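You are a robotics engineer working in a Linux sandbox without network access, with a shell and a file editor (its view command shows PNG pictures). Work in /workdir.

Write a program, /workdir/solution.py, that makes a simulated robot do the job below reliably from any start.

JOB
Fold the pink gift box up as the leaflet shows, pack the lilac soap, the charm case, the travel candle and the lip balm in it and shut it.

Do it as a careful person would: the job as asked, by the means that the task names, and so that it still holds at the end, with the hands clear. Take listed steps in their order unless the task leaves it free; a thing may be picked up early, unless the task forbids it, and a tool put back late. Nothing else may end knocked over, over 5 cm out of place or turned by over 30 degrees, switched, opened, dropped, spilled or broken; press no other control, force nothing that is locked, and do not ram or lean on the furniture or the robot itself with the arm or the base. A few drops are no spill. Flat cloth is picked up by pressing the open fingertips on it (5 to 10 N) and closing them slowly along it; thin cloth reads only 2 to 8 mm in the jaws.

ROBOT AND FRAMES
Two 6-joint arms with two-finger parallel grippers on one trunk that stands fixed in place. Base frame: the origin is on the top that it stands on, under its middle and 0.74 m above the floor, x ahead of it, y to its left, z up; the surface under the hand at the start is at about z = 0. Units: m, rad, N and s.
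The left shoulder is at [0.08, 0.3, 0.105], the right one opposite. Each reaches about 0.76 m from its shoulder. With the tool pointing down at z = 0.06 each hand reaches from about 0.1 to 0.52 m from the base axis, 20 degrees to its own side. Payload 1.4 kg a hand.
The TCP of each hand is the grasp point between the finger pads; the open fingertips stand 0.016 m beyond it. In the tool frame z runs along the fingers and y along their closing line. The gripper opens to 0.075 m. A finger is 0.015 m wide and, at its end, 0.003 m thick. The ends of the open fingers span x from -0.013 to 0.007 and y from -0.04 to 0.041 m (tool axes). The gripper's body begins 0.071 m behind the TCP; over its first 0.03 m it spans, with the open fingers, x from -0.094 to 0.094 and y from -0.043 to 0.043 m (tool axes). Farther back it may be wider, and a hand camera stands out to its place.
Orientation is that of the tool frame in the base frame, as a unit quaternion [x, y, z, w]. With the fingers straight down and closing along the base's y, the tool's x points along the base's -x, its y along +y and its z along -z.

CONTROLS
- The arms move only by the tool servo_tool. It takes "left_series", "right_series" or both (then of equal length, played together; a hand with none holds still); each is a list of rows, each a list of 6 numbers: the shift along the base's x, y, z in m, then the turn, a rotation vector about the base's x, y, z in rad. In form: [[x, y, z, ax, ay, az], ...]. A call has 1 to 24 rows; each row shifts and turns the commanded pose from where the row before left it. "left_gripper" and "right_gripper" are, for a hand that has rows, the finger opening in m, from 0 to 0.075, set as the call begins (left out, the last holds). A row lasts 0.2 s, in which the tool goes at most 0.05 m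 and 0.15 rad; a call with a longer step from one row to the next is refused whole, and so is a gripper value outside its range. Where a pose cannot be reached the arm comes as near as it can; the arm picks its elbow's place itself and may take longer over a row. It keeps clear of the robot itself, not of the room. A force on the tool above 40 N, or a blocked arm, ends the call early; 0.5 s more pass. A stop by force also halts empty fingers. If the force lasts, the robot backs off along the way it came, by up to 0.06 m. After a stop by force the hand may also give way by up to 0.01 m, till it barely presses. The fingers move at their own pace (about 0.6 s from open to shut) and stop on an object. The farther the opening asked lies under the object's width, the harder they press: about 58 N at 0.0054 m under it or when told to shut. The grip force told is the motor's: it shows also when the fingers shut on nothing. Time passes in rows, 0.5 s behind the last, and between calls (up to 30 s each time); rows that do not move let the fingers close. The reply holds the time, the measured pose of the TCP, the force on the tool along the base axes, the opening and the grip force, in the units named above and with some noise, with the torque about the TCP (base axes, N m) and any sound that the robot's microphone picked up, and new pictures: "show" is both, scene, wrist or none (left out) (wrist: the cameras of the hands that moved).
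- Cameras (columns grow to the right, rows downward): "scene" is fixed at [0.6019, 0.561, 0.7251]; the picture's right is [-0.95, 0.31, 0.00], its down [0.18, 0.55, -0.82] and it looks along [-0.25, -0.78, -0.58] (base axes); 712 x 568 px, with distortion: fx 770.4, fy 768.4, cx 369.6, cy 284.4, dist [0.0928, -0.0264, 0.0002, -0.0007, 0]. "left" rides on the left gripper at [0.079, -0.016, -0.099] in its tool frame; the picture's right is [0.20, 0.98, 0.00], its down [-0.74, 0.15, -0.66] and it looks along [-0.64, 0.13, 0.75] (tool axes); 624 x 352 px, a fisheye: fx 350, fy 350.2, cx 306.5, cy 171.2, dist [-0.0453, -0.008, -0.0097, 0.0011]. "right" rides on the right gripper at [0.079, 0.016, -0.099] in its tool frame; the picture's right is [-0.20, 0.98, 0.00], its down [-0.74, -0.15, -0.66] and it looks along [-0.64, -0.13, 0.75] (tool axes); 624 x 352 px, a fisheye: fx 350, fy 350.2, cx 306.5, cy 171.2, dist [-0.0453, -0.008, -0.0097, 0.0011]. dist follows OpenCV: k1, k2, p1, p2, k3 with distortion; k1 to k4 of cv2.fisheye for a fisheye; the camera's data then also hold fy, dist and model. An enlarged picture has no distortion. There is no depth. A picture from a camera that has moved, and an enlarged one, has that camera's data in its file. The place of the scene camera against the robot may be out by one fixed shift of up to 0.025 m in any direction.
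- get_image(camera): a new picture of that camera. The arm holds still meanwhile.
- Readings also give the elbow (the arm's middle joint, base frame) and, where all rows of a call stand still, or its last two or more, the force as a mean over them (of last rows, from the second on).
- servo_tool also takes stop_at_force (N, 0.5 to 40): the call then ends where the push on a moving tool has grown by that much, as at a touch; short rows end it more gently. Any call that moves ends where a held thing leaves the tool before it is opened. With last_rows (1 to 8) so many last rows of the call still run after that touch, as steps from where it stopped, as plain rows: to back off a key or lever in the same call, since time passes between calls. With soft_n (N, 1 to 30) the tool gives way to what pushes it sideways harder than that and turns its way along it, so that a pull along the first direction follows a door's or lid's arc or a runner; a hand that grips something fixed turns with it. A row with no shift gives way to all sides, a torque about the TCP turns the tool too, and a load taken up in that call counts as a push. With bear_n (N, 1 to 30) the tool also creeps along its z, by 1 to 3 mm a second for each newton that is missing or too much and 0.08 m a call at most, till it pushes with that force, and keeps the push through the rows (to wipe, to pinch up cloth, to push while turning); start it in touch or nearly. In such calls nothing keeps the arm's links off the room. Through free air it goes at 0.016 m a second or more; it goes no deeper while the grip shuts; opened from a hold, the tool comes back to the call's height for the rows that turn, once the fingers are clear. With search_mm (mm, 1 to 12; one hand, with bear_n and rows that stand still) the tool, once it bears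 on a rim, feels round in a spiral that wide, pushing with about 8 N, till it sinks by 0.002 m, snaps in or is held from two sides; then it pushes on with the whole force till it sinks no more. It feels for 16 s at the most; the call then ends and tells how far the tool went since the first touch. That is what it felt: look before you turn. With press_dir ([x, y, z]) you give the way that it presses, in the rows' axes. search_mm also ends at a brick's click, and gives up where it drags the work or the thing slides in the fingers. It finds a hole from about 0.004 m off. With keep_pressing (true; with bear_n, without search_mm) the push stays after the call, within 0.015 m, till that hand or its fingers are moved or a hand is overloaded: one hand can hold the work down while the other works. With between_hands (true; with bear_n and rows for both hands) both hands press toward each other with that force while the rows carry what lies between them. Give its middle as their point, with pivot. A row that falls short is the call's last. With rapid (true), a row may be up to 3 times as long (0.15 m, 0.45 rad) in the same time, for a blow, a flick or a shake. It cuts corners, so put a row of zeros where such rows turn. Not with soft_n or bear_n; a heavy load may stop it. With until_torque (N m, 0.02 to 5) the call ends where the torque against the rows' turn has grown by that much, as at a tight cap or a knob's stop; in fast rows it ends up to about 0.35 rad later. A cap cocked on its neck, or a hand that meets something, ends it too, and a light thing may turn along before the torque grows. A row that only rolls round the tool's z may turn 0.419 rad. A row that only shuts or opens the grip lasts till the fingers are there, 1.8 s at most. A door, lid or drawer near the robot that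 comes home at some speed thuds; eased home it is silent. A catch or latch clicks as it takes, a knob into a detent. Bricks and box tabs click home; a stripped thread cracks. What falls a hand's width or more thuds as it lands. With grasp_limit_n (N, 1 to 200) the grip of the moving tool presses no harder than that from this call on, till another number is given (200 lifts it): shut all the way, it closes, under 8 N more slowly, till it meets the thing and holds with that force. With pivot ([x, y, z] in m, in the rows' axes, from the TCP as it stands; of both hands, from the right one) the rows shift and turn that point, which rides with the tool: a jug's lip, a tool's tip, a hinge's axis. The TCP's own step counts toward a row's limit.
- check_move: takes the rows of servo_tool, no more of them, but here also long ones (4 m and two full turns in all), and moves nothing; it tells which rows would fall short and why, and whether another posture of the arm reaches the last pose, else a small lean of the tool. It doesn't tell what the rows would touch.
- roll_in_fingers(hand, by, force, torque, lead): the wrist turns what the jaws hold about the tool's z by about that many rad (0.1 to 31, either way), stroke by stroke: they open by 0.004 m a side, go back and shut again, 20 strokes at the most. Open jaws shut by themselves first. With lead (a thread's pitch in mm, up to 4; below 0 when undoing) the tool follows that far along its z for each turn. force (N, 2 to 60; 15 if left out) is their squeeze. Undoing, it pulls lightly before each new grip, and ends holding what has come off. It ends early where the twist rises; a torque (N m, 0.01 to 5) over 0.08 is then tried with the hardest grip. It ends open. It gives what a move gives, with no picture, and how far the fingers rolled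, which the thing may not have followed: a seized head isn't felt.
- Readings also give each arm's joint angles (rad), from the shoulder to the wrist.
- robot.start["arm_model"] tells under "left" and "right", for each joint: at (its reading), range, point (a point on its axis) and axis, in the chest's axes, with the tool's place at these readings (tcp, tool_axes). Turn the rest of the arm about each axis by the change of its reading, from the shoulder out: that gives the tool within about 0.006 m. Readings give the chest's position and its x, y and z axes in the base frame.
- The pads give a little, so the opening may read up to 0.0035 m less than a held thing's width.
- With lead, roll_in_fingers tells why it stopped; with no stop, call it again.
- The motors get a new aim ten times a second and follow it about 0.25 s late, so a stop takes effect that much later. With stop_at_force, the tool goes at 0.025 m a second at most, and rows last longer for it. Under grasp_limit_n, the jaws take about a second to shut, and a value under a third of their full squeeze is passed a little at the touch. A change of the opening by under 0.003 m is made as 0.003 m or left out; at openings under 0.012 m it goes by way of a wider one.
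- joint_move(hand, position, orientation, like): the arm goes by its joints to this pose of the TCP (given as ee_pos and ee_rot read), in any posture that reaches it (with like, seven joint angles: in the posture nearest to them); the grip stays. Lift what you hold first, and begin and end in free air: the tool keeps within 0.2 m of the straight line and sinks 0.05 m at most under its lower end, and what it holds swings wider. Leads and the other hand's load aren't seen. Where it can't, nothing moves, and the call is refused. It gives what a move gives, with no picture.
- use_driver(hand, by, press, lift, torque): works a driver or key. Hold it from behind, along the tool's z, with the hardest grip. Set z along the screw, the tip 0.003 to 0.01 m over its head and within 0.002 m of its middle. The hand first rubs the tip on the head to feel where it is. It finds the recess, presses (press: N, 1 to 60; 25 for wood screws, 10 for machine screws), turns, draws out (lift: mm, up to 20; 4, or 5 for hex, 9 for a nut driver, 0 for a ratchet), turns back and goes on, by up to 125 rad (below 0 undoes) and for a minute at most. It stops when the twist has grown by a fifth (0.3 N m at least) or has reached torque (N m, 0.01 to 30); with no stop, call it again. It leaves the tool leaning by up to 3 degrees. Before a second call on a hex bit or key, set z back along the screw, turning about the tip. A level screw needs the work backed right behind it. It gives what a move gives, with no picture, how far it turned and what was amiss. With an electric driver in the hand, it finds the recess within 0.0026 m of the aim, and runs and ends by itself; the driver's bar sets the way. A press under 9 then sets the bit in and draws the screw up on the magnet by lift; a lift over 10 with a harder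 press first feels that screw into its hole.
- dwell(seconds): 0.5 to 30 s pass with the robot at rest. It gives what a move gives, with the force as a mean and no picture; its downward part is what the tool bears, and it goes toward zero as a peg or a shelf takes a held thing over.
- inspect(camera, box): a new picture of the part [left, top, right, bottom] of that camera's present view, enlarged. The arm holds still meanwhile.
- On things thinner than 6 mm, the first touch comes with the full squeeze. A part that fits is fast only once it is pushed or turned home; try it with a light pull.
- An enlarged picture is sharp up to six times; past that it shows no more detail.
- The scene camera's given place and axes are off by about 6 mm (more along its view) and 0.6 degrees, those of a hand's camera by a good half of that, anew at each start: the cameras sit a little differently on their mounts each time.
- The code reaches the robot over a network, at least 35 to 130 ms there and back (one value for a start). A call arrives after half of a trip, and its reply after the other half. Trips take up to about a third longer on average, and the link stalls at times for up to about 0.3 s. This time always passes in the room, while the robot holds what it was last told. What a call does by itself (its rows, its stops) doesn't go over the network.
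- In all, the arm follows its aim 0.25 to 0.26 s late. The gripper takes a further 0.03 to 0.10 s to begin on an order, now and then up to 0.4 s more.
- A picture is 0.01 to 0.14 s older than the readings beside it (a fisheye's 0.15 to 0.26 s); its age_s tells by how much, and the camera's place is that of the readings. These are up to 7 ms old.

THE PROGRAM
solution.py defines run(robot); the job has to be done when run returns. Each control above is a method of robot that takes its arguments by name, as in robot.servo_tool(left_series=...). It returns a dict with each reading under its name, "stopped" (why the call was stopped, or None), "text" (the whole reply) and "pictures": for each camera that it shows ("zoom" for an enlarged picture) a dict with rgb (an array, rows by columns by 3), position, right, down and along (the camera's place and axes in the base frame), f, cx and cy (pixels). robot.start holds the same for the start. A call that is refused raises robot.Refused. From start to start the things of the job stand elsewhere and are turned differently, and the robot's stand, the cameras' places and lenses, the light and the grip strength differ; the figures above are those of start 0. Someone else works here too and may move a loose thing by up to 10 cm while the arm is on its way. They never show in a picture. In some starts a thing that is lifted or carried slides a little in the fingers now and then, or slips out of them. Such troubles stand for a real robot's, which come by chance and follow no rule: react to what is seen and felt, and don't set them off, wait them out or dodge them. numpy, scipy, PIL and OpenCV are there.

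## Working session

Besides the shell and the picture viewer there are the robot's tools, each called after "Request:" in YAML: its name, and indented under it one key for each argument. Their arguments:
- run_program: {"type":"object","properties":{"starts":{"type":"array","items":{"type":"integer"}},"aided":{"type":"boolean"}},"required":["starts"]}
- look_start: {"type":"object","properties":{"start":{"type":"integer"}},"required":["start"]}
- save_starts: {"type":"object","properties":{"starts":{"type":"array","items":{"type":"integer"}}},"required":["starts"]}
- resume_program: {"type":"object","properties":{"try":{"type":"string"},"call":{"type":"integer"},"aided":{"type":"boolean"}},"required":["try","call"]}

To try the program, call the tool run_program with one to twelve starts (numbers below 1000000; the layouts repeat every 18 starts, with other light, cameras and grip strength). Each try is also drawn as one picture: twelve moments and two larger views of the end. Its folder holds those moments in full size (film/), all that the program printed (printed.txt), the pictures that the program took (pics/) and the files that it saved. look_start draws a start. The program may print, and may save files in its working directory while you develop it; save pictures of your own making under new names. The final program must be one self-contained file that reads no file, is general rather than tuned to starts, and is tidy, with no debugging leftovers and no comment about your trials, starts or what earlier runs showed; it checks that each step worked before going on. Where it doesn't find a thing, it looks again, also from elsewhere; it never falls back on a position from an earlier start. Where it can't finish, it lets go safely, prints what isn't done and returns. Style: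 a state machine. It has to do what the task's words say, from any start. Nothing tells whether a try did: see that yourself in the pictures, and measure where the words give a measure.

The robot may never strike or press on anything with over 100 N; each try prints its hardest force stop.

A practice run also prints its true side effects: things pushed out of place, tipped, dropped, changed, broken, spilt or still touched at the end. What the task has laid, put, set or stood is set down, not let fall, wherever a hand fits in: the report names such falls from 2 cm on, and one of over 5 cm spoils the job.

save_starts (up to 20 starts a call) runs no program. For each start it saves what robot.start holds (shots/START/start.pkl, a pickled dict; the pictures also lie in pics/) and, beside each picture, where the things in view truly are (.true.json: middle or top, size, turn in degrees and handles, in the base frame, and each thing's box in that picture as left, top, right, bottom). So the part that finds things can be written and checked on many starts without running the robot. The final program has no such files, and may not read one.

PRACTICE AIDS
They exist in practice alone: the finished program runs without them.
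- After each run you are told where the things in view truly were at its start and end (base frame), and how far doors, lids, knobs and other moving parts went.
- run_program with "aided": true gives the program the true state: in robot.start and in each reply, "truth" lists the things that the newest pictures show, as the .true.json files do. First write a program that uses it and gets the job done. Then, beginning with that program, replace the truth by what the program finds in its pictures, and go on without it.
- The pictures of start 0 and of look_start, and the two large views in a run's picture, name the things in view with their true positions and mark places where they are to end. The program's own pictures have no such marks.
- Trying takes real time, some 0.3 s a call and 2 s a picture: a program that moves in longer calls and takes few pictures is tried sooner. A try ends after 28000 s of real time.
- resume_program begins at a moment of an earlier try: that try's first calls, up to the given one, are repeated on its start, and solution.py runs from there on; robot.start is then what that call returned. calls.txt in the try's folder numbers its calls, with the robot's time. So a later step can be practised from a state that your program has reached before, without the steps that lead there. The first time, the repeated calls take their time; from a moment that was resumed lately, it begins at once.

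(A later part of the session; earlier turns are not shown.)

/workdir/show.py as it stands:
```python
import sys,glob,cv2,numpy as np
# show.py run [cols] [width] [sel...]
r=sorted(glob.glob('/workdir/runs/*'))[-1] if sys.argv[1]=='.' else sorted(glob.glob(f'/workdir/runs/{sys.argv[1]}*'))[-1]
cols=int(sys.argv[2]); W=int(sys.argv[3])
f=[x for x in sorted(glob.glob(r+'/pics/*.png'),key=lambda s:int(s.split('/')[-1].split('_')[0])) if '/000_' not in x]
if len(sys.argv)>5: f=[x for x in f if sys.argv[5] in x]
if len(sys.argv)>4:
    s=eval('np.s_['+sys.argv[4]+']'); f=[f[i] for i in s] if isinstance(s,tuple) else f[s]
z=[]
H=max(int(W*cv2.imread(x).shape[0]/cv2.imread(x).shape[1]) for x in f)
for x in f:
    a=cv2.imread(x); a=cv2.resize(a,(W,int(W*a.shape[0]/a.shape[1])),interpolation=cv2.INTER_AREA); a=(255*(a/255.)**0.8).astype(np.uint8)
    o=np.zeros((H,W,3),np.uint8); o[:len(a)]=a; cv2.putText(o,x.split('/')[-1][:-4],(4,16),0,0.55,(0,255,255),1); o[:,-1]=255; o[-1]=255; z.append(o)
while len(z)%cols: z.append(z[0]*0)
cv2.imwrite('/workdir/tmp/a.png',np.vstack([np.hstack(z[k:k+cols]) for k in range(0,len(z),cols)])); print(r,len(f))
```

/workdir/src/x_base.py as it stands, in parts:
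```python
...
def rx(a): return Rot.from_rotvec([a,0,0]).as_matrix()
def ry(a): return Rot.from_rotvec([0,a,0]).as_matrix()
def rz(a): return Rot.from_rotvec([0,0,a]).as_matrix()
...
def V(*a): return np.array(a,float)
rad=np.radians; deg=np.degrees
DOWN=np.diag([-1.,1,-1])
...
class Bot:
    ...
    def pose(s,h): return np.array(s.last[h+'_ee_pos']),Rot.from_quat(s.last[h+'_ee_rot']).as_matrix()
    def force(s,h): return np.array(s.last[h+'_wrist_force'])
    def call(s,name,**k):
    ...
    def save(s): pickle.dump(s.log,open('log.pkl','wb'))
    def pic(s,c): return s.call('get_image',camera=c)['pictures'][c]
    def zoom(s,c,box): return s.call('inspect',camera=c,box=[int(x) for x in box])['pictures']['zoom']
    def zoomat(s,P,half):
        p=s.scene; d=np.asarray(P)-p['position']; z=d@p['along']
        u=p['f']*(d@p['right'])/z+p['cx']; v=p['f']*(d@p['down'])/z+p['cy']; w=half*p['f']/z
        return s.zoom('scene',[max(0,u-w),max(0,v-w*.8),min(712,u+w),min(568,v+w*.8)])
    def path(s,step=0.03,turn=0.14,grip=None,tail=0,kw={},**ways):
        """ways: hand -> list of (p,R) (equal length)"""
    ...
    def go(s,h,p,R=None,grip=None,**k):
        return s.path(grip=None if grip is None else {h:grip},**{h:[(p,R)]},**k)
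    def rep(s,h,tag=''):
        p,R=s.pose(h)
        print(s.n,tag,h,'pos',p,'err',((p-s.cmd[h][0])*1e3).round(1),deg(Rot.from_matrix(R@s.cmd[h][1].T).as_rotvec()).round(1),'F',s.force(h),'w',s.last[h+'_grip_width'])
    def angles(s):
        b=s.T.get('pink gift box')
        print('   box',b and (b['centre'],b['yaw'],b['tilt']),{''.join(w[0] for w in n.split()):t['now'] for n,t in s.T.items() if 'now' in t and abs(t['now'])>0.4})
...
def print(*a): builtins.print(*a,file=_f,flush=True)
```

```bash
cd /workdir; ./out | sed 's/ w 0.075//' | paste -sd' ' | sed 's/ \([0-9]\+ [0-9.]* *\(left\|right\) pos\)/\n\1/g'; python3 show.py . 5 320
```

```text
  >> 2 right hand out of reach, approached as far as the arm can: row 22 (row 22: joint 4 at its end (1 is at the shoulder); short by 0.009 m and 0.0     box ([0.248, 0.076, 0.002], 91.0, 0) {} [ 0.      0.0163 -0.0389] (array([ 0.0959,  0.0358,  2.3574,  0.844 , -0.7808,  0.1353]), np.float64(0.6920108219330865))
4  left pos [0.2498 0.205  0.0506] err [1.8 0.3 1.7] [ 0.8 -0.5 -0.3] F [0.3 0.5 0.7]
4  right pos [ 0.2489 -0.0051  0.034 ] err [ 0.9 -1.1  4. ] [ 0.4 -0.9 -0.7] F [-0.2  1.   1.6] w 0.0
5  right pos [ 0.2493 -0.005   0.0225] err [ 1.3 -1.  27.5] [ 0.8 -1.2 -0.7] F [-4.  -5.5 19.8] w 0.0
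6  left pos [0.2492 0.2053 0.0487] err [1.2 0.6 1.8] [ 0.8 -0.2 -0.2] F [0.4 0.  0.8]
7  left pos [0.2487 0.2051 0.0465] err [0.7 0.4 1.6] [ 0.8 -0.1 -0.2] F [0.1 0.1 0.7]
8  left pos [0.2488 0.2054 0.0447] err [0.8 0.7 1.8] [ 0.8  0.  -0.3] F [ 0.2 -0.8  0.8]
9  left pos [0.2487 0.2054 0.0419] err [0.7 0.7 1. ] [ 0.8 -0.1 -0.2] F [ 0.2 -0.6  1.1]
10  left pos [0.249  0.2057 0.041 ] err [1.  1.  2.1] [ 0.8 -0.1 -0.2] F [ 0.2 -0.3  2.4]
11  left pos [0.2493 0.2058 0.0408] err [1.3 1.1 3.9] [ 0.7 -0.1 -0.1] F [0.8 0.7 4.4]
12  left pos [0.249  0.2056 0.0411] err [1.  0.9 2.2] [ 0.7 -0.  -0.1] F [0.2 0.8 2.9]
15  left pos [0.2492 0.2038 0.041 ] err [1.2 4.1 2.1] [0.7 0.1 0.1] F [1.3 3.1 3.9]    box ([0.249, 0.077, 0.002], 91.0, 0) {}
16  left pos [0.2503 0.2    0.041 ] err [2.3 5.3 2.1] [ 1.  -0.1  0.3] F [1.  4.  3.7]    box ([0.249, 0.077, 0.002], 91.0, 0) {}
17  left pos [0.251  0.196  0.0411] err [3.  6.3 2.2] [ 1.3 -0.1  0.4] F [2.  4.6 4.3]    box ([0.249, 0.077, 0.002], 91.0, 0) {}
18  left pos [0.2517 0.1938 0.041 ] err [3.7 9.1 2.1] [1.9 0.3 1. ] F [0.8 8.1 6.6]    box ([0.249, 0.077, 0.002], 91.0, 0) {}
19  left pos [0.2517 0.1924 0.0406] err [ 3.7 12.7  1.7] [3.1 0.3 1.4] F [1.1 9.5 8.3]    box ([0.249, 0.077, 0.002], 91.0, 0) {}
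21 5 left pos [0.2513 0.192  0.0407] err [ 3.3 12.4 -1.9] [3.5 0.2 1.1] F [ 0.9 10.   7.5]    box ([0.249, 0.077, 0.002], 91.0, 0) {}
22 10 left pos [0.251  0.192  0.0408] err [ 3.  12.9 -5.6] [3.7 0.2 1. ] F [1.1 8.7 4. ]    box ([0.249, 0.077, 0.002], 91.0, 0) {}
23 15 left pos [0.2505 0.1917 0.0408] err [ 2.5 13.4 -9.2] [ 4.1 -0.1  0.7] F [0.8 8.5 1.4]    box ([0.249, 0.077, 0.002], 91.0, 0) {}
25 20 left pos [0.2498 0.1913 0.041 ] err [  1.8  14.2 -12.6] [ 4.6 -0.2  0.3] F [1.2 6.7 0.1]    box ([0.249, 0.077, 0.002], 91.0, 0) {}
26 25 left pos [0.2465 0.1801 0.0505] err [-1.5  4.4 -6.6] [ 1.5  0.3 -0.4] F [-0.2  0.2 -0.6]    box ([0.249, 0.077, 0.002], 91.0, 0) {}
27 30 left pos [0.2464 0.1774 0.0534] err [-1.6  3.4 -7. ] [ 1.5  0.4 -0.2] F [-0.2  0.  -1.4]    box ([0.249, 0.077, 0.002], 91.0, 0) {}
29 35 left pos [0.2468 0.1754 0.0573] err [-1.2  3.4 -6.3] [ 1.5  0.4 -0.2] F [-0.7  0.  -0.9]    box ([0.249, 0.078, 0.002], 91.0, 0) {}
30 40 left pos [0.2463 0.1734 0.06  ] err [-1.7  3.7 -6.5] [ 1.5  0.5 -0.2] F [ 0.2 -0.2 -1.5]    box ([0.249, 0.078, 0.002], 91.0, 0) {}
31 45 left pos [0.2461 0.1705 0.0624] err [-1.9  3.4 -6.9] [ 1.4  0.6 -0.3] F [ 0.9  0.7 -0.8]    box ([0.249, 0.078, 0.002], 91.0, 0) {}
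32 50 left pos [0.245  0.1682 0.0635] err [-3.   3.8 -5.8] [ 1.3  0.9 -0.2] F [ 0.8  0.4 -0.6]    box ([0.249, 0.078, 0.002], 91.0, 0) {}
33 55 left pos [0.2456 0.1657 0.0641] err [-2.4  4.3 -5.2] [ 1.3  0.9 -0.2] F [-0.5  0.5  0.5]    box ([0.249, 0.078, 0.002], 91.0, 0) {}
34 60 left pos [0.2466 0.1623 0.0647] err [-1.4  4.1 -4.6] [ 1.2  0.5 -0.2] F [0.2 1.  0.3]    box ([0.25, 0.078, 0.002], 91.0, 0) {}
35 0 left pos [0.2466 0.1622 0.0648] err [-1.4  4.  -4.5] [ 1.2  0.5 -0.2] F [ 0.5  0.3 -0.6]    box ([0.25, 0.078, 0.002], 91.0, 0) {}    box ([0.25, 0.078, 0.002], 91.0, 0) {}    box ([0.25, 0.079, 0.002], 91.0, 0) {}
39 0.015 left pos [0.2493 0.1425 0.0697] err [ 1.3 -0.7  0.4] [-0.   0.2 -0.3] F [ 1.1  0.4 -0.7]    box ([0.25, 0.079, 0.002], 91.0, 0) {}    box ([0.25, 0.079, 0.002], 91.0, 0) {}    box ([0.251, 0.08, 0.002], 91.0, 0) {}
43 0.03 left pos [0.248  0.1279 0.0701] err [ 0.  -0.3  0.8] [-0.3  0.3 -0.4] F [1.3 1.1 0.9]    box ([0.251, 0.08, 0.002], 91.0, 0) {}    box ([0.251, 0.08, 0.002], 91.0, 0) {}    box ([0.251, 0.08, 0.002], 91.0, 0) {}
47 0.045 left pos [0.2483 0.1132 0.0703] err [ 0.3 -0.   1. ] [-0.3  0.3 -0.4] F [2.  0.3 0.4]    box ([0.251, 0.081, 0.002], 91.0, 0) {}    box ([0.252, 0.081, 0.002], 91.0, 0) {}    box ([0.252, 0.081, 0.002], 91.0, 0) {}    box ([0.253, 0.083, 0.002], 91.0, 0) {}
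/workdir/runs/008_start15 10
```

View /workdir/tmp/a.png

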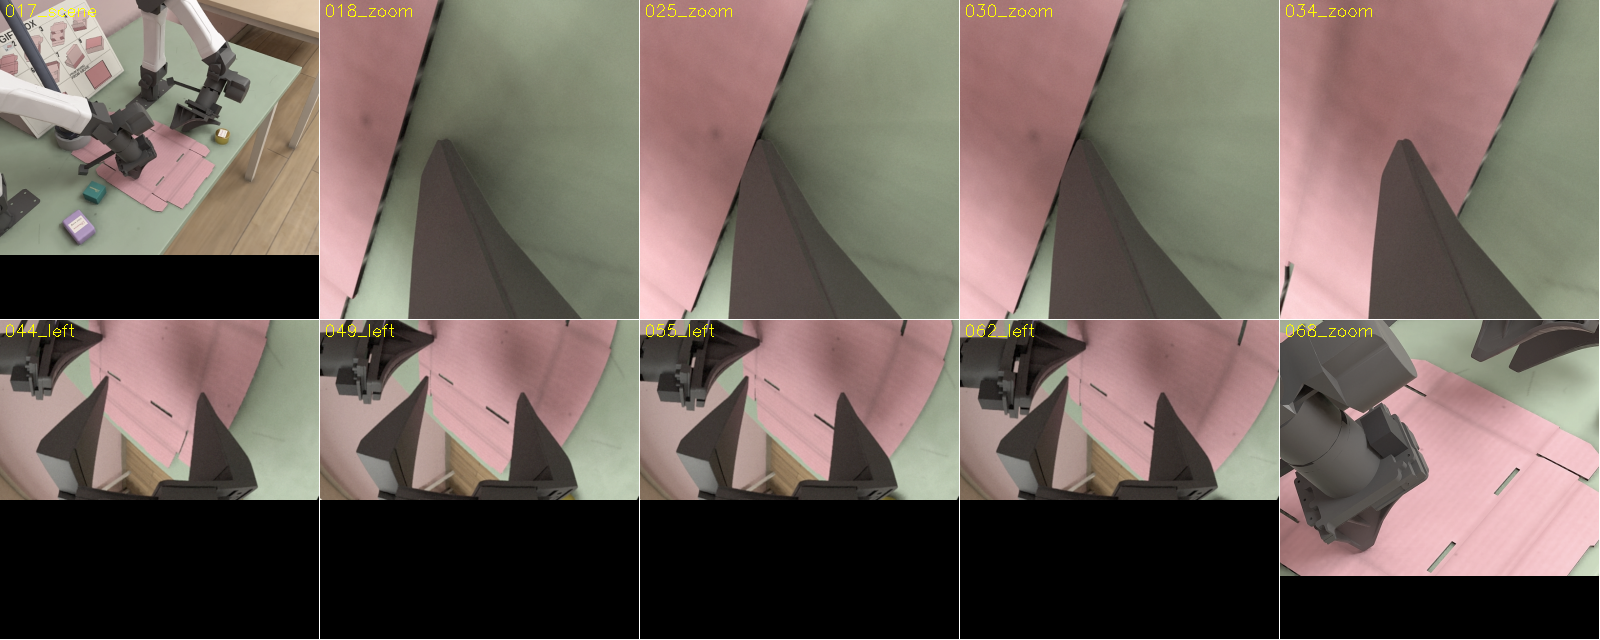

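```bash
cd /workdir; cat > exp/e4.py <<'EOF'
def touch(b,h,f=2.5,n=16):
    for i in range(n):
        z=b.pose(h)[0][2]; b.go(h,b.cmd[h][0]-V(0,0,0.002),tail=2)
        if i>0 and b.last[h+'_mean force'][2]>f and z-b.pose(h)[0][2]<0.0008: break
    return b.pose(h)[0][2]
def run(robot):
    b=Bot(robot); b.scene=robot.start['pictures']['scene']
    R=rz(0.7)@DOWN
    b.path(right=[(V(0.2,0.0,0.1),R),(V(0.2,0.04,0.05),R),(V(0.2,0.04,0.01),R),(V(0.29,0.04,0.01),R),(V(0.275,0.04,0.01),R),(V(0.275,0.04,0.06),R)],grip={'right':0},step=0.015)
    c=V(*b.T['pink gift box']['centre'][:2],0); b.angles()
    RR=rz(rad(60))@ry(rad(-25))@DOWN
    b.go('right',c+V(0,-0.08,0.03),RR); b.go('right',c+V(-0.004,-0.087,-0.003),step=0.01); b.rep('right')
    h='left'
    for y in (0.125,0.145):
        b.go(h,c+V(0,y,0.06),DOWN,grip=0); b.go(h,c+V(0,y,0.026)); print('touch',y,touch(b,h,4)); b.go(h,c+V(0,y,0.06))
    b.pic('left')
    for g,tilt,pre in [(0.075,8,0.015),(0.075,8,0.03),(0.075,20,0.015),(0.075,20,0.025),(0.075,32,0.015),(0.075,66,0.01),(0,18,0.02),(0,30,0.02)]:
        RL=rx(rad(-tilt))@DOWN; off=RL@V(0,g/2,0.016)
        e=V(*b.T['right side']['pivot'][:2],0)+V(0,0.0432,0)
        print('--',g,tilt,pre)
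        b.go(h,e+V(0,0.01,0.04)-off,RL,grip=g); b.go(h,e+V(0,0.01,0.008)-off,step=0.01)
        touch(b,h); b.go(h,b.cmd[h][0]+V(0,0,0.002))
        b.go(h,b.cmd[h][0]+V(0,-0.01-pre,0),step=0.005,tail=2); b.rep(h); b.angles()
        p0=b.cmd[h][0].copy(); o=[]
        for k in range(1,11):
            b.go(h,p0+V(0,-0.00005*k*k,0.002*k),tail=2); o.append((b.T['right side']['now'],round(float(b.pose(h)[0][2]+off[2])*1e3,1),*[round(x,1) for x in b.last['left_mean force'][1:]]))
        print(*o)
        b.zoom('left',[330,80,480,230] if g else [230,60,380,210])
        b.go(h,b.cmd[h][0]+V(0,0.04,0)); b.angles(); b.go(h,b.cmd[h][0]+V(0,0,0.03))
        if b.T['right side']['now']>0.3:
            b.path(left=[(e+V(0,-0.008,0.06),DOWN),(e+V(0,-0.008,0.012),DOWN),(e+V(0,-0.008,0.06),DOWN)],grip={h:0},step=0.015); b.angles()
    b.save()
EOF
./mk src/x_base.py exp/e4.py
```

```text
(no output)
```

Request:
run_program:
  starts: [15]
  aided: true

```text
start 15: the program ran to its end; ended at 266 s after 211 calls; force stops 0; side effects: pamper box is still touched; picture: runs/009_start15/film.png
truly, at the start (base frame, m): pink gift box middle [0.198, 0.074, 0.002], turned 91.0 degrees; lilac soap middle [0.235, -0.197, 0.013], turned -100.0 degrees; pink gift box inside top [0.197, 0.074, 0.003], turned 91.0 degrees; charm case middle [0.198, -0.108, 0.015], turned -169.0 degrees; travel candle middle [0.369, 0.265, 0.014], turned 104.0 degrees; lip balm middle [0.21, 0.448, 0.012], turned -155.0 degrees; pink gift box right front ear middle [0.286, 0.189, 0.002], turned to -0.0 degrees (shut 90.0, open 0.0); pink gift box inner wall middle [0.336, 0.078, 0.002], turned to 0.0 degrees (shut 90.0, open 0.0); pink gift box right side middle [0.196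, 0.187, 0.002], turned to 0.0 degrees (shut 90.0, open 0.0); pink gift box wall top middle [0.311, 0.077, 0.002], turned to -0.0 degrees (shut 90.0, open 0.0); pink gift box front wall middle [0.287, 0.076, 0.002], turned to -0.0 degrees (shut 90.0, open 0.0); pink gift box left front ear middle [0.291, -0.036, 0.002], turned to -0.0 degrees (shut 90.0, open 0.0); pink gift box right back ear middle [0.108, 0.185, 0.002], turned to 0.0 degrees (shut 90.0, open 0.0); pink gift box left side middle [0.201, -0.039, 0.002], turned to 0.0 degrees (shut 90.0, open 0.0); pink gift box back wall middle [0.11, 0.072, 0.002], turned to -0.0 degrees (shut 90.0, open 0.0); pink gift box left back ear middle [0.113, -0.041, 0.002], turned to 0.0 degrees (shut 90.0, open 0.0)
truly, at the end (base frame, m): pink gift box middle [0.244, 0.083, 0.002], turned 92.0 degrees; lilac soap middle [0.235, -0.197, 0.013], turned -100.0 degrees; pink gift box inside top [0.242, 0.083, 0.003], turned 92.0 degrees; charm case middle [0.198, -0.108, 0.015], turned -169.0 degrees; travel candle middle [0.369, 0.265, 0.014], turned 104.0 degrees; lip balm middle [0.21, 0.448, 0.012], turned -155.0 degrees; pink gift box left side middle [0.247, -0.03, 0.002], turned to 1.3 degrees (shut 90.0, open 0.0); pink gift box right side middle [0.24, 0.196, 0.002], turned to -0.1 degrees (shut 90.0, open 0.0); pink gift box left back ear middle [0.16, -0.033, 0.002], turned to 0.2 degrees (shut 90.0, open 0.0); pink gift box left front ear middle [0.337, -0.027, 0.002], turned to 0.0 degrees (shut 90.0, open 0.0); pink gift box right back ear middle [0.152, 0.193, 0.002], turned to 0.1 degrees (shut 90.0, open 0.0); pink gift box right front ear middle [0.33, 0.198, 0.002], turned to 0.0 degrees (shut 90.0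, open 0.0); pink gift box back wall middle [0.155, 0.08, 0.002], turned to 0.3 degrees (shut 90.0, open 0.0); pink gift box front wall middle [0.332, 0.086, 0.002], turned to 0.1 degrees (shut 90.0, open 0.0); pink gift box wall top middle [0.357, 0.086, 0.002], turned to -0.0 degrees (shut 90.0, open 0.0); pink gift box inner wall middle [0.381, 0.087, 0.002], turned to -0.0 degrees (shut 90.0, open 0.0)
truly, parts that move: pink gift box right front ear turns from 90 (shut) to 0 (open) degrees: -0 at the start, -0.1 to 0.1 on the way, 0 at the end; pink gift box inner wall turns from 90 (shut) to 0 (open) degrees: 0 at the start, 0 to 0 on the way, -0 at the end; pink gift box right side turns from 90 (shut) to 0 (open) degrees: 0 at the start, -0.1 to 1.9 on the way, -0.1 at the end; pink gift box wall top turns from 90 (shut) to 0 (open) degrees: -0 at the start, -0 to -0 on the way, -0 at the end; pink gift box front wall turns from 90 (shut) to 0 (open) degrees: -0 at the start, -0 to 0.1 on the way, 0.1 at the end; pink gift box left front ear turns from 90 (shut) to 0 (open) degrees: -0 at the start, -0 to -0 on the way, 0 at the end; pink gift box right back ear turns from 90 (shut) to 0 (open) degrees: 0 at the start, 0 to 0.2 on the way, 0.1 at the end; pink gift box left side turns from 90 (shut) to 0 (open) degrees: 0 at the start, 0 to 3.1 on the way, 1.3 at the end
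```

```bash
cd /workdir; ./out 300; python3 show.py . 4 320 1:
```

```text
   box ([0.236, 0.074, 0.002], 93.0, 0) {}
4  right pos [ 0.2353 -0.0099  0.0225] err [ 3.3  3.1 25.5] [ 1.5 -1.  -0.6] F [-2.8 -4.  17.6] w 0.0
touch 0.125 0.0186
touch 0.145 0.0155
-- 0.075 8 0.015
36  left pos [0.2327 0.1763 0.0185] err [-0.3 16.  -0.6] [ 4.  -0.7 -0.2] F [0.1 2.8 2.1] w 0.075
   box ([0.237, 0.077, 0.002], 92.0, 0) {}
(-0.0, -1.5, 1.8, 1.2) (-0.0, -0.9, 1.8, -0.8) (0.4, -0.2, 2.6, -0.8) (0.8, 1.4, 2.6, -1.6) (0.9, 2.4, 2.6, -1.3) (1.1, 4.6, 2.8, -1.4) (1.2, 5.7, 3.3, -1.5) (1.4, 7.5, 3.1, -1.8) (1.5, 9.1, 3.8, -1.6) (1.6, 10.6, 3.3, -1.9)
   box ([0.238, 0.077, 0.002], 92.0, 0) {'rs': 1.3, 'ls': 1.3}
   box ([0.238, 0.077, 0.002], 92.0, 0) {'ls': 1.3}
-- 0.075 8 0.03
60  left pos [0.2308 0.1685 0.0177] err [-3.2 21.2 -1.4] [ 4.9 -0.2 -0.2] F [-0.8  6.2  1.1] w 0.075
   box ([0.238, 0.078, 0.002], 92.0, 0) {'ls': 1.3}
(0.0, -3.3, 6.7, -0.1) (0.1, -2.7, 6.2, -1.1) (0.2, -1.5, 6.4, -1.0) (0.7, 0.7, 6.5, -1.5) (0.8, 1.8, 5.8, -1.3) (1.4, 3.8, 6.5, -1.0) (1.6, 5.2, 6.0, -1.6) (1.6, 5.9, 6.2, -2.0) (1.8, 8.0, 6.1, -2.1) (1.8, 9.1, 6.6, -1.5)
   box ([0.238, 0.078, 0.002], 92.0, 0) {'rs': 1.2, 'ls': 1.2, 'bw': 0.9}
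   box ([0.239, 0.079, 0.002], 92.0, 0) {'ls': 1.2, 'bw': 0.9}
-- 0.075 20 0.015
83  left pos [0.2342 0.1838 0.0275] err [-0.8 15.4 -0.4] [ 4.1 -0.6 -0.1] F [-0.1  4.3  5.5] w 0.075
   box ([0.239, 0.079, 0.002], 92.0, 0) {'ls': 1.2, 'bw': 0.9}
(-0.0, 0.7, 2.0, 0.5) (-0.0, 0.8, 2.3, -0.1) (-0.0, 1.1, 2.1, -0.6) (-0.0, 2.1, 2.3, -0.8) (-0.0, 5.6, 0.7, -0.7) (-0.0, 7.5, 0.5, -0.6) (-0.0, 8.5, 0.6, -0.8) (-0.0, 9.9, 0.5, -1.1) (-0.0, 11.4, 0.2, -1.4) (-0.0, 13.0, 0.7, -1.4)
   box ([0.24, 0.08, 0.002], 92.0, 0) {'ls': 1.2, 'bw': 0.9}
-- 0.075 20 0.025
106  left pos [0.2356 0.1771 0.0268] err [-0.4 17.7  0.9] [ 5.1 -1.   0.1] F [-0.5  4.   5.6] w 0.075
   box ([0.24, 0.081, 0.002], 92.0, 0) {'ls': 1.2, 'bw': 0.8}
(-0.0, -1.0, 4.6, 3.5) (-0.0, -0.8, 4.5, 1.8) (-0.0, -0.8, 5.9, 0.8) (-0.0, -0.7, 6.0, -0.7) (-0.0, 0.2, 6.1, -1.7) (0.3, 2.2, 6.0, -1.1) (0.5, 3.7, 6.4, -1.4) (1.1, 4.9, 6.6, -0.8) (1.1, 5.2, 6.9, -1.6) (1.6, 7.1, 6.7, -1.1)
   box ([0.24, 0.081, 0.002], 92.0, 0) {'rs': 1.3, 'ls': 1.5, 'bw': 0.5}
   box ([0.24, 0.081, 0.002], 92.0, 0) {'rs': 0.7, 'ls': 1.5, 'bw': 0.5}
-- 0.075 32 0.015
129  left pos [0.24   0.1874 0.0352] err [ 3.  10.5  1.8] [ 3.4 -1.1  0.7] F [0.5 4.8 5.8] w 0.075
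   box ([0.241, 0.081, 0.002], 92.0, 0) {'rs': 0.5, 'ls': 1.4}
(0.5, 1.9, 5.3, 5.2) (0.5, 2.0, 5.7, 4.0) (0.5, 2.2, 5.9, 2.5) (0.5, 2.1, 5.2, -0.1) (0.5, 2.0, 4.6, -0.5) (0.5, 2.6, 3.3, -0.9) (-0.1, 8.1, 1.9, -0.4) (-0.1, 10.2, 0.8, -1.2) (-0.1, 11.9, 0.5, -1.4) (-0.1, 13.8, 0.5, -1.0)
   box ([0.241, 0.082, 0.002], 92.0, 0) {'ls': 1.4}
-- 0.075 66 0.01
151  left pos [0.2409 0.2152 0.0438] err [2.9 9.6 3. ] [1.8 1.  1.3] F [ 0.8 13.6  6.4] w 0.0747
   box ([0.241, 0.082, 0.002], 92.0, 0) {'ls': 1.4}
(-0.0, 3.2, 12.8, 5.2) (-0.0, 3.3, 11.7, 4.1) (-0.0, 3.4, 10.2, 3.0) (0.0, 3.7, 10.4, 2.7) (0.1, 3.9, 10.8, 2.3) (0.1, 4.0, 9.5, 0.8) (0.4, 4.4, 8.2, -0.6) (0.9, 4.8, 8.4, -0.8) (1.5, 5.7, 8.4, -1.1) (1.9, 7.2, 9.4, -0.9)
   box ([0.242, 0.081, 0.002], 92.0, 0) {'rs': 1.3, 'ls': 1.4}
   box ([0.243, 0.082, 0.002], 92.0, 0) {'ls': 1.4}
-- 0 18 0.02
175  left pos [0.241  0.2176 0.0165] err [ 1.  16.5  3.3] [ 4.3 -0.9 -0.1] F [-0.6  7.6  9. ] w 0.0
   box ([0.243, 0.082, 0.002], 92.0, 0) {'ls': 1.4}
(-0.1, 1.4, 7.3, 6.2) (-0.0, 1.5, 7.7, 5.6) (-0.0, 1.6, 6.1, 0.9) (-0.0, 1.7, 6.7, 1.8) (-0.0, 1.8, 6.4, -0.8) (0.1, 2.8, 6.2, -1.4) (-0.0, 8.0, 1.4, -1.0) (-0.0, 10.0, 0.4, -1.0) (-0.0, 11.4, 0.6, -1.2) (-0.0, 13.5, 0.3, -1.4)
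   box ([0.243, 0.082, 0.002], 92.0, 0) {'ls': 1.3}
-- 0 30 0.02
198  left pos [0.2432 0.2227 0.0159] err [ 3.2 17.5  4. ] [ 4.3 -0.8  0.7] F [ 0.5 13.4 13.6] w 0.0
   box ([0.243, 0.083, 0.002], 92.0, 0) {'ls': 1.3}
(-0.0, 2.1, 12.3, 11.1) (-0.0, 2.3, 11.1, 8.6) (-0.0, 2.4, 11.1, 8.4) (-0.0, 2.5, 10.4, 6.1) (-0.0, 2.6, 10.0, 4.8) (-0.0, 2.9, 9.1, 1.8) (-0.0, 3.0, 8.9, 0.4) (-0.0, 3.3, 8.1, -0.6) (-0.0, 3.8, 7.2, -1.1) (-0.1, 12.6, 1.3, -1.1)
   box ([0.243, 0.083, 0.002], 92.0, 0) {'ls': 1.3}
/workdir/runs/009_start15 8
```

View /workdir/tmp/a.png

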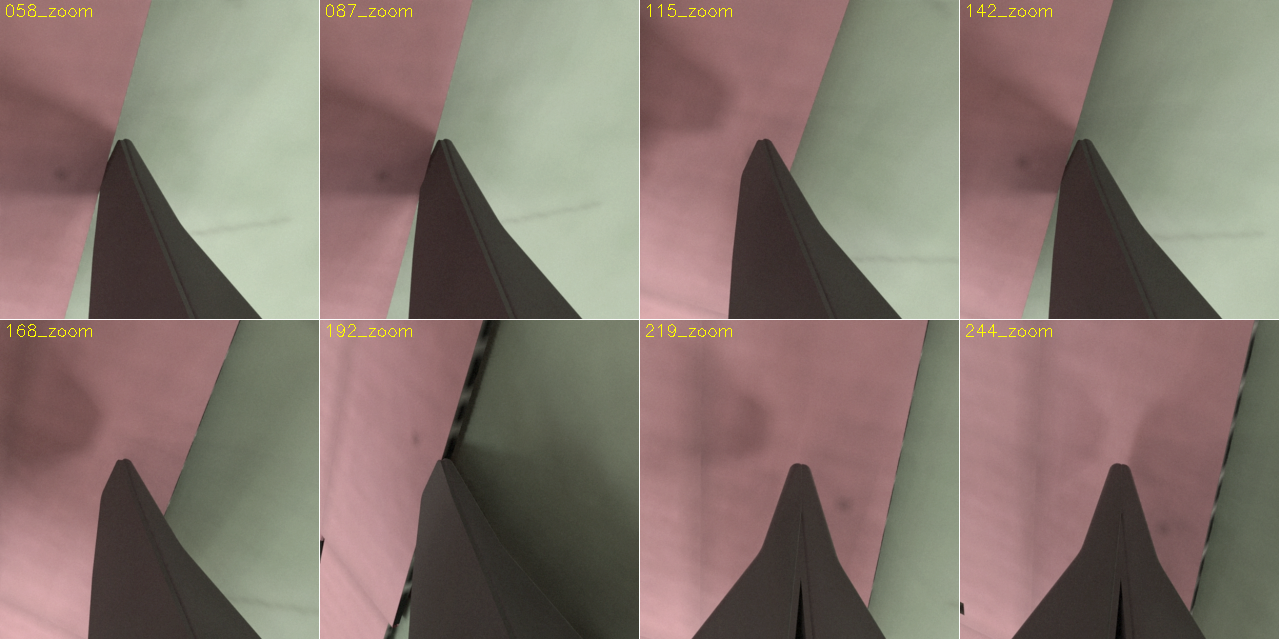

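```bash
cd /workdir
cat >> src/x_base.py <<'EOF'
def touch(b,h,f=2.5,n=16,d=0.003):
    for i in range(n):
        z=b.pose(h)[0][2]; b.go(h,b.cmd[h][0]-V(0,0,d))
        if b.force(h)[2]>f and z-b.pose(h)[0][2]<0.6*d: break
    return b.pose(h)[0][2]
EOF
cat > exp/e5.py <<'EOF'
def run(robot):
    b=Bot(robot); b.scene=robot.start['pictures']['scene']
    R=rz(0.7)@DOWN
    b.path(right=[(V(0.2,0.0,0.1),R),(V(0.2,0.04,0.05),R),(V(0.2,0.04,0.01),R),(V(0.29,0.04,0.01),R),(V(0.275,0.04,0.01),R),(V(0.275,0.04,0.06),R)],grip={'right':0},step=0.025)
    c=V(*b.T['pink gift box']['centre'][:2],0); b.angles()
    RR=rz(rad(75))@ry(rad(-35))@DOWN
    b.go('right',c+V(0,-0.03,0.03),RR); b.go('right',c+V(-0.004,-0.04,-0.003),step=0.01); b.rep('right')
    h='left'; g=0.04
    def P(r,th,tilt):
        RL=rx(rad(-tilt))@DOWN
        return (piv+V(0,r*np.cos(rad(th)),r*np.sin(rad(th)))-RL@V(0,g/2,0.016)+dz,RL)
    piv=V(*b.T['right side']['pivot'][:2],0); dz=V(0,0,0.04)
    b.go(h,*P(0.053,0,9),grip=g); dz=V(0,0,0.003); b.go(h,*P(0.053,0,9)); touch(b,h); dz=b.cmd[h][0]-P(0.053,0,9)[0]+dz+V(0,0,0.003); print(dz)
    b.go(h,*P(0.025,0,9),step=0.007); b.rep(h)
    dz=dz+V(0,0,0.006)
    for th in (5,10,15,20,25,30):
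        b.go(h,*P(0.025,th,9+th*0.7)); dz[2]+=0.001; b.rep(h,th); b.angles()
    b.pic('left')
    b.go(h,*P(0.06,30,25)); b.angles()
    dz=V(0,0,0); g=0
    b.go(h,*P(0.055,2,45),grip=0); b.pic('left')
    b.go(h,*P(0.036,4,45)); b.angles()
    for th in (45,70,90,110,130,150):
        tl=lambda t: max(0,45-max(0,t-30)*0.6)
        b.path(left=[P(0.036,t,tl(t)) for t in range(max(15,th-65),th+1,5)[::-2][::-1]]); b.rep(h,th); b.angles()
        if th>=130: b.pic('left')
        b.path(left=[P(0.036,t,tl(t)) for t in range(th-15,max(0,th-50),-15)]); b.angles()
    b.call('dwell',seconds=3); b.angles()
    b.call('dwell',seconds=15); b.angles()
    b.zoomat(c+V(0,0.05,0.02),0.15)
    b.save()
EOF
./mk src/x_base.py exp/e5.py
```

```text
(no output)
```

Request:
run_program:
  starts: [15]
  aided: true

```text
start 15: the program ran to its end; ended at 65 s after 37 calls; force stops 0; side effects: pamper box is still touched; picture: runs/010_start15/film.png
truly, at the start (base frame, m): pink gift box middle [0.198, 0.074, 0.002], turned 91.0 degrees; lilac soap middle [0.235, -0.197, 0.013], turned -100.0 degrees; pink gift box inside top [0.197, 0.074, 0.003], turned 91.0 degrees; charm case middle [0.198, -0.108, 0.015], turned -169.0 degrees; travel candle middle [0.369, 0.265, 0.014], turned 104.0 degrees; lip balm middle [0.21, 0.448, 0.012], turned -155.0 degrees; pink gift box right front ear middle [0.286, 0.189, 0.002], turned to -0.0 degrees (shut 90.0, open 0.0); pink gift box inner wall middle [0.336, 0.078, 0.002], turned to 0.0 degrees (shut 90.0, open 0.0); pink gift box right side middle [0.196, 0.187, 0.002], turned to 0.0 degrees (shut 90.0, open 0.0); pink gift box wall top middle [0.311, 0.077, 0.002], turned to -0.0 degrees (shut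 90.0, open 0.0); pink gift box front wall middle [0.287, 0.076, 0.002], turned to -0.0 degrees (shut 90.0, open 0.0); pink gift box left front ear middle [0.291, -0.036, 0.002], turned to -0.0 degrees (shut 90.0, open 0.0); pink gift box right back ear middle [0.108, 0.185, 0.002], turned to 0.0 degrees (shut 90.0, open 0.0); pink gift box left side middle [0.201, -0.039, 0.002], turned to 0.0 degrees (shut 90.0, open 0.0); pink gift box back wall middle [0.11, 0.072, 0.002], turned to -0.0 degrees (shut 90.0, open 0.0); pink gift box left back ear middle [0.113, -0.041, 0.002], turned to 0.0 degrees (shut 90.0, open 0.0)
truly, at the end (base frame, m): pink gift box middle [0.24, 0.084, 0.002], turned 93.0 degrees; lilac soap middle [0.235, -0.197, 0.013], turned -100.0 degrees; pink gift box inside top [0.238, 0.084, 0.003], turned 93.0 degrees; charm case middle [0.198, -0.108, 0.015], turned -169.0 degrees; travel candle middle [0.369, 0.265, 0.014], turned 104.0 degrees; lip balm middle [0.21, 0.448, 0.012], turned -155.0 degrees; pink gift box right side middle [0.234, 0.197, 0.002], turned to 0.0 degrees (shut 90.0, open 0.0); pink gift box left side middle [0.245, -0.029, 0.002], turned to 0.1 degrees (shut 90.0, open 0.0); pink gift box front wall middle [0.328, 0.089, 0.002], turned to 0.0 degrees (shut 90.0, open 0.0); pink gift box back wall middle [0.151, 0.08, 0.002], turned to 0.0 degrees (shut 90.0, open 0.0); pink gift box right back ear middle [0.146, 0.193, 0.002], turned to 0.3 degrees (shut 90.0, open 0.0); pink gift box right front ear middle [0.324, 0.201, 0.002], turned to 0.0 degrees (shut 90.0, open 0.0); pink gift box left front ear middle [0.335, -0.024, 0.002], turned to 0.0 degrees (shut 90.0, open 0.0); pink gift box wall top middle [0.353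, 0.09, 0.002], turned to 0.0 degrees (shut 90.0, open 0.0); pink gift box left back ear middle [0.158, -0.033, 0.002], turned to 0.3 degrees (shut 90.0, open 0.0); pink gift box inner wall middle [0.377, 0.091, 0.002], turned to 0.0 degrees (shut 90.0, open 0.0)
truly, parts that move: pink gift box right front ear turns from 90 (shut) to 0 (open) degrees: -0 at the start, -0 to -0 on the way, 0 at the end; pink gift box inner wall turns from 90 (shut) to 0 (open) degrees: 0 at the start, 0 to 0 on the way, 0 at the end; pink gift box right side turns from 90 (shut) to 0 (open) degrees: 0 at the start, 0 to 3.3 on the way, 0 at the end; pink gift box wall top turns from 90 (shut) to 0 (open) degrees: -0 at the start, -0 to -0 on the way, 0 at the end; pink gift box front wall turns from 90 (shut) to 0 (open) degrees: -0 at the start, -0 to -0 on the way, 0 at the end; pink gift box left front ear turns from 90 (shut) to 0 (open) degrees: -0 at the start, -0 to -0 on the way, 0 at the end; pink gift box right back ear turns from 90 (shut) to 0 (open) degrees: 0 at the start, 0 to 0.4 on the way, 0.3 at the end; pink gift box left side turns from 90 (shut) to 0 (open) degrees: 0 at the start, 0 to 0.1 on the way, 0.1 at the end
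```

```bash
cd /workdir; ./out 200; python3 show.py . 3 500
```

```text
   box ([0.235, 0.074, 0.002], 92.0, 0) {}
4  right pos [0.2418 0.0501 0.0239] err [10.8 16.1 26.9] [ 4.4 -2.6 -0.6] F [-1.7 -2.3 10.1] w 0.0
[0. 0. 0.]
9  left pos [0.233  0.1934 0.0187] err [-2.  11.7 -0.2] [ 2.6 -0.1 -0.1] F [-1.4  2.8  1.3] w 0.0402
10 5 left pos [0.2333 0.1947 0.0225] err [-1.7 11.9 -5.6] [ 3.8  0.3 -0.2] F [ 1.9  2.2 -2.1] w 0.0402
   box ([0.239, 0.083, 0.002], 93.0, 0) {'rs': 3.3}
11 10 left pos [0.2341 0.1853 0.0318] err [-0.9  1.5 -0.4] [1.3 0.4 0.2] F [ 1.1 -1.1  0.9] w 0.0399
   box ([0.239, 0.083, 0.002], 93.0, 0) {'rs': 1.3}
12 15 left pos [0.236  0.1856 0.0362] err [ 1.  1. -0.] [0.6 0.2 0.4] F [0.6 0.1 1.1] w 0.0399
   box ([0.239, 0.083, 0.002], 93.0, 0) {'rs': 1.3}
13 20 left pos [0.2374 0.1863 0.04  ] err [ 2.4  1.  -0.1] [0.7 0.  0. ] F [ 1.3 -0.6 -0.6] w 0.0399
   box ([0.239, 0.083, 0.002], 93.0, 0) {'rs': 1.3}
14 25 left pos [0.2362 0.1864 0.0438] err [ 1.2  0.5 -0. ] [ 0.7 -0.1  0.2] F [ 2.  -0.5  1.3] w 0.0399
   box ([0.239, 0.083, 0.002], 93.0, 0) {'rs': 1.3}
15 30 left pos [0.2371 0.1875 0.0472] err [ 2.1  1.2 -0.2] [ 0.6 -0.2  0.3] F [ 1.2 -0.2  0.4] w 0.0399
   box ([0.239, 0.083, 0.002], 93.0, 0) {'rs': 1.3}
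   box ([0.239, 0.083, 0.002], 93.0, 0) {'rs': 1.3}
   box ([0.239, 0.083, 0.002], 93.0, 0) {'rs': 0.8}
21 45 left pos [0.2334 0.2094 0.0367] err [-1.6  0.5 -1.7] [-0.6  0.2 -0.1] F [-1.5  0.6 -0.3] w 0.0
   box ([0.239, 0.083, 0.002], 93.0, 0) {}
   box ([0.239, 0.083, 0.002], 93.0, 0) {}
23 70 left pos [0.2326 0.1925 0.0463] err [-2.4  0.5 -2.5] [-0.5  0.4 -0.2] F [-0.1  0.7 -0.3] w 0.0
   box ([0.239, 0.083, 0.002], 93.0, 0) {}
   box ([0.239, 0.083, 0.002], 93.0, 0) {}
25 90 left pos [0.2327 0.1773 0.0514] err [-2.3  0.8 -0.4] [-0.3  0.1 -0.2] F [-1.2  1.6 -0.5] w 0.0
   box ([0.239, 0.083, 0.002], 93.0, 0) {}
   box ([0.239, 0.084, 0.002], 93.0, 0) {}
27 110 left pos [0.2339 0.1622 0.0491] err [-1.1  0.5 -0.7] [-0.6  0.1 -0.2] F [-1.   2.3 -1.5] w 0.0
   box ([0.239, 0.084, 0.002], 93.0, 0) {}
   box ([0.239, 0.084, 0.002], 93.0, 0) {}
29 130 left pos [0.232  0.1535 0.0436] err [-3.   2.6  0. ] [-0.2  0.6  0. ] F [-1.3  0.9 -0.1] w 0.0
   box ([0.239, 0.084, 0.002], 93.0, 0) {}
   box ([0.239, 0.084, 0.002], 93.0, 0) {}
32 150 left pos [0.2341 0.1445 0.0352] err [-0.9  1.7  1.2] [-0.7  0.2 -0.3] F [-0.1  0.6  0.4] w 0.0
   box ([0.239, 0.084, 0.002], 93.0, 0) {}
   box ([0.239, 0.084, 0.002], 93.0, 0) {}
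   box ([0.239, 0.084, 0.002], 93.0, 0) {}
   box ([0.24, 0.084, 0.002], 93.0, 0) {}
/workdir/runs/010_start15 5
```

View /workdir/tmp/a.png

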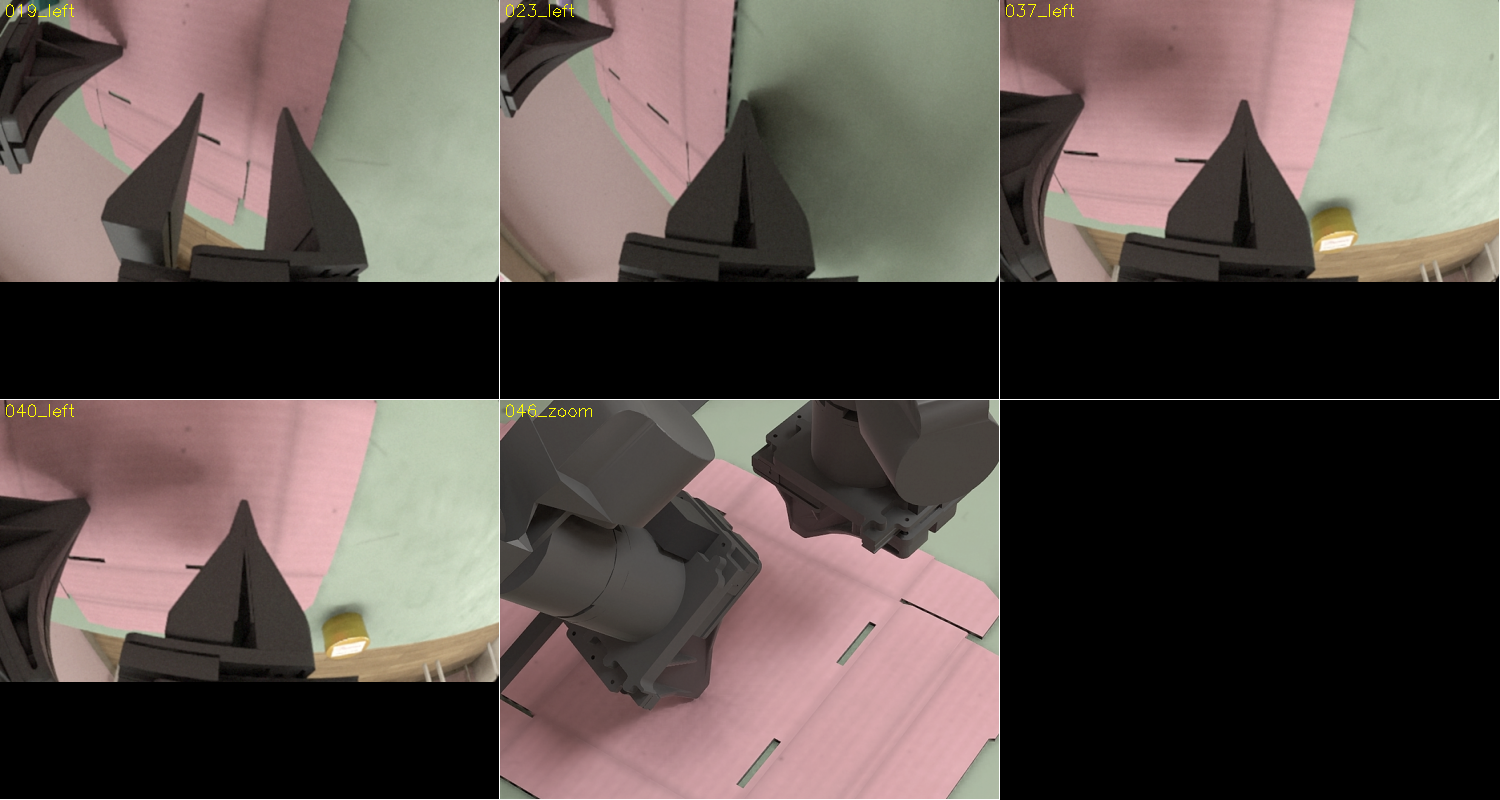

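```bash
cd /workdir; cat > exp/e5.py <<'EOF'
def run(robot):
    b=Bot(robot); b.scene=b.pic('scene')
    c=V(*b.T['pink gift box']['centre'][:2],0); b.angles()
    RR=rz(rad(60))@ry(rad(-15))@DOWN
    b.go('right',c+V(0,-0.05,0.03),RR); b.go('right',c+V(-0.002,-0.053,-0.003),step=0.01); b.rep('right')
    h='left'; g=0.04
    def P(r,th,tilt):
        RL=rx(rad(-tilt))@DOWN
        return (piv+V(0,r*np.cos(rad(th)),max(r,0.036)*np.sin(rad(th)))-RL@V(0,g/2,0.016)+dz,RL)
    piv=V(*b.T['right side']['pivot'][:2],0); dz=V(0,0,0.04)
    b.go(h,*P(0.053,0,11),grip=g); dz=V(0,0,0.003); b.go(h,*P(0.053,0,11)); touch(b,h); dz=b.cmd[h][0]-P(0.053,0,11)[0]+dz+V(0,0,0.002); print(dz)
    b.go(h,*P(0.013,0,11),step=0.007); b.rep(h)
    dz=dz+V(0,0,0.004)
    for th in (10,25,40):
        b.path(left=[P(0.013,t,11+t*0.3) for t in (th-10,th-5,th)]); b.rep(h,th); b.angles()
    b.pic('left')
    b.go(h,*P(0.07,25,25)); b.angles()
    if b.T['right side']['now']<4: return
    dz=V(0,0,0); g=0
    b.go(h,*P(0.055,2,45),grip=0); b.pic('left')
    b.go(h,*P(0.033,4,45)); b.angles()
    for th in (45,70,90,110,130,150):
        tl=lambda t: max(0,45-max(0,t-30)*0.6)
        b.path(left=[P(0.033,t,tl(t)) for t in range(max(15,th-65),th+1,5)[::-2][::-1]]); b.rep(h,th); b.angles()
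        if th>=130: b.pic('left')
        b.path(left=[P(0.036,t,tl(t)) for t in range(th-15,max(0,th-50),-15)]); b.angles()
    b.call('dwell',seconds=3); b.angles()
    b.call('dwell',seconds=10); b.angles()
    b.zoomat(c+V(0,0.05,0.02),0.15)
    b.save()
EOF
./mk src/x_base.py exp/e5.py
```

```text
(no output)
```

Request:
resume_program:
  try: "010_start15"
  call: 2
  aided: true

```text
start 15: the program ran to its end; ended at 21 s after 13 calls; force stops 0; side effects: pamper box is still touched; picture: runs/011_start15/film.png
truly, at the start (base frame, m): pink gift box middle [0.198, 0.074, 0.002], turned 91.0 degrees; lilac soap middle [0.235, -0.197, 0.013], turned -100.0 degrees; pink gift box inside top [0.197, 0.074, 0.003], turned 91.0 degrees; charm case middle [0.198, -0.108, 0.015], turned -169.0 degrees; travel candle middle [0.369, 0.265, 0.014], turned 104.0 degrees; lip balm middle [0.21, 0.448, 0.012], turned -155.0 degrees; pink gift box right front ear middle [0.286, 0.189, 0.002], turned to -0.0 degrees (shut 90.0, open 0.0); pink gift box inner wall middle [0.336, 0.078, 0.002], turned to 0.0 degrees (shut 90.0, open 0.0); pink gift box right side middle [0.196, 0.187, 0.002], turned to 0.0 degrees (shut 90.0, open 0.0); pink gift box wall top middle [0.311, 0.077, 0.002], turned to -0.0 degrees (shut 90.0, open 0.0); pink gift box front wall middle [0.287, 0.076, 0.002], turned to -0.0 degrees (shut 90.0, open 0.0); pink gift box left front ear middle [0.291, -0.036, 0.002], turned to -0.0 degrees (shut 90.0, open 0.0); pink gift box right back ear middle [0.108, 0.185, 0.002], turned to 0.0 degrees (shut 90.0, open 0.0); pink gift box left side middle [0.201, -0.039, 0.002], turned to 0.0 degrees (shut 90.0, open 0.0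); pink gift box back wall middle [0.11, 0.072, 0.002], turned to -0.0 degrees (shut 90.0, open 0.0); pink gift box left back ear middle [0.113, -0.041, 0.002], turned to 0.0 degrees (shut 90.0, open 0.0)
truly, at the end (base frame, m): pink gift box middle [0.235, 0.073, 0.002], turned 92.0 degrees; lilac soap middle [0.235, -0.197, 0.013], turned -100.0 degrees; pink gift box inside top [0.233, 0.073, 0.003], turned 92.0 degrees; charm case middle [0.198, -0.108, 0.015], turned -169.0 degrees; travel candle middle [0.369, 0.265, 0.014], turned 104.0 degrees; lip balm middle [0.21, 0.448, 0.012], turned -155.0 degrees; pink gift box right side middle [0.23, 0.187, 0.002], turned to 0.1 degrees (shut 90.0, open 0.0); pink gift box left side middle [0.24, -0.04, 0.002], turned to 0.1 degrees (shut 90.0, open 0.0); pink gift box front wall middle [0.323, 0.077, 0.002], turned to 0.0 degrees (shut 90.0, open 0.0); pink gift box back wall middle [0.147, 0.07, 0.002], turned to 0.0 degrees (shut 90.0, open 0.0); pink gift box right front ear middle [0.32, 0.19, 0.002], turned to 0.0 degrees (shut 90.0, open 0.0); pink gift box left back ear middle [0.152, -0.043, 0.002], turned to 0.3 degrees (shut 90.0, open 0.0); pink gift box left front ear middle [0.33, -0.035, 0.002], turned to 0.0 degrees (shut 90.0, open 0.0); pink gift box right back ear middle [0.143, 0.182, 0.002], turned to 0.4 degrees (shut 90.0, open 0.0); pink gift box wall top middle [0.348, 0.078, 0.002], turned to 0.0 degrees (shut 90.0, open 0.0); pink gift box inner wall middle [0.372, 0.079, 0.002], turned to 0.0 degrees (shut 90.0, open 0.0)
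truly, parts that move: pink gift box right front ear turns from 90 (shut) to 0 (open) degrees: -0 at the start, -0 to -0 on the way, 0 at the end; pink gift box inner wall turns from 90 (shut) to 0 (open) degrees: 0 at the start, 0 to 0 on the way, 0 at the end; pink gift box right side turns from 90 (shut) to 0 (open) degrees: 0 at the start, 0 to 1.5 on the way, 0.1 at the end; pink gift box wall top turns from 90 (shut) to 0 (open) degrees: -0 at the start, -0 to -0 on the way, 0 at the end; pink gift box front wall turns from 90 (shut) to 0 (open) degrees: -0 at the start, -0 to -0 on the way, 0 at the end; pink gift box left front ear turns from 90 (shut) to 0 (open) degrees: -0 at the start, -0 to -0 on the way, 0 at the end; pink gift box right back ear turns from 90 (shut) to 0 (open) degrees: 0 at the start, 0 to 0.4 on the way, 0.4 at the end; pink gift box left side turns from 90 (shut) to 0 (open) degrees: 0 at the start, 0 to 0.1 on the way, 0.1 at the end
```

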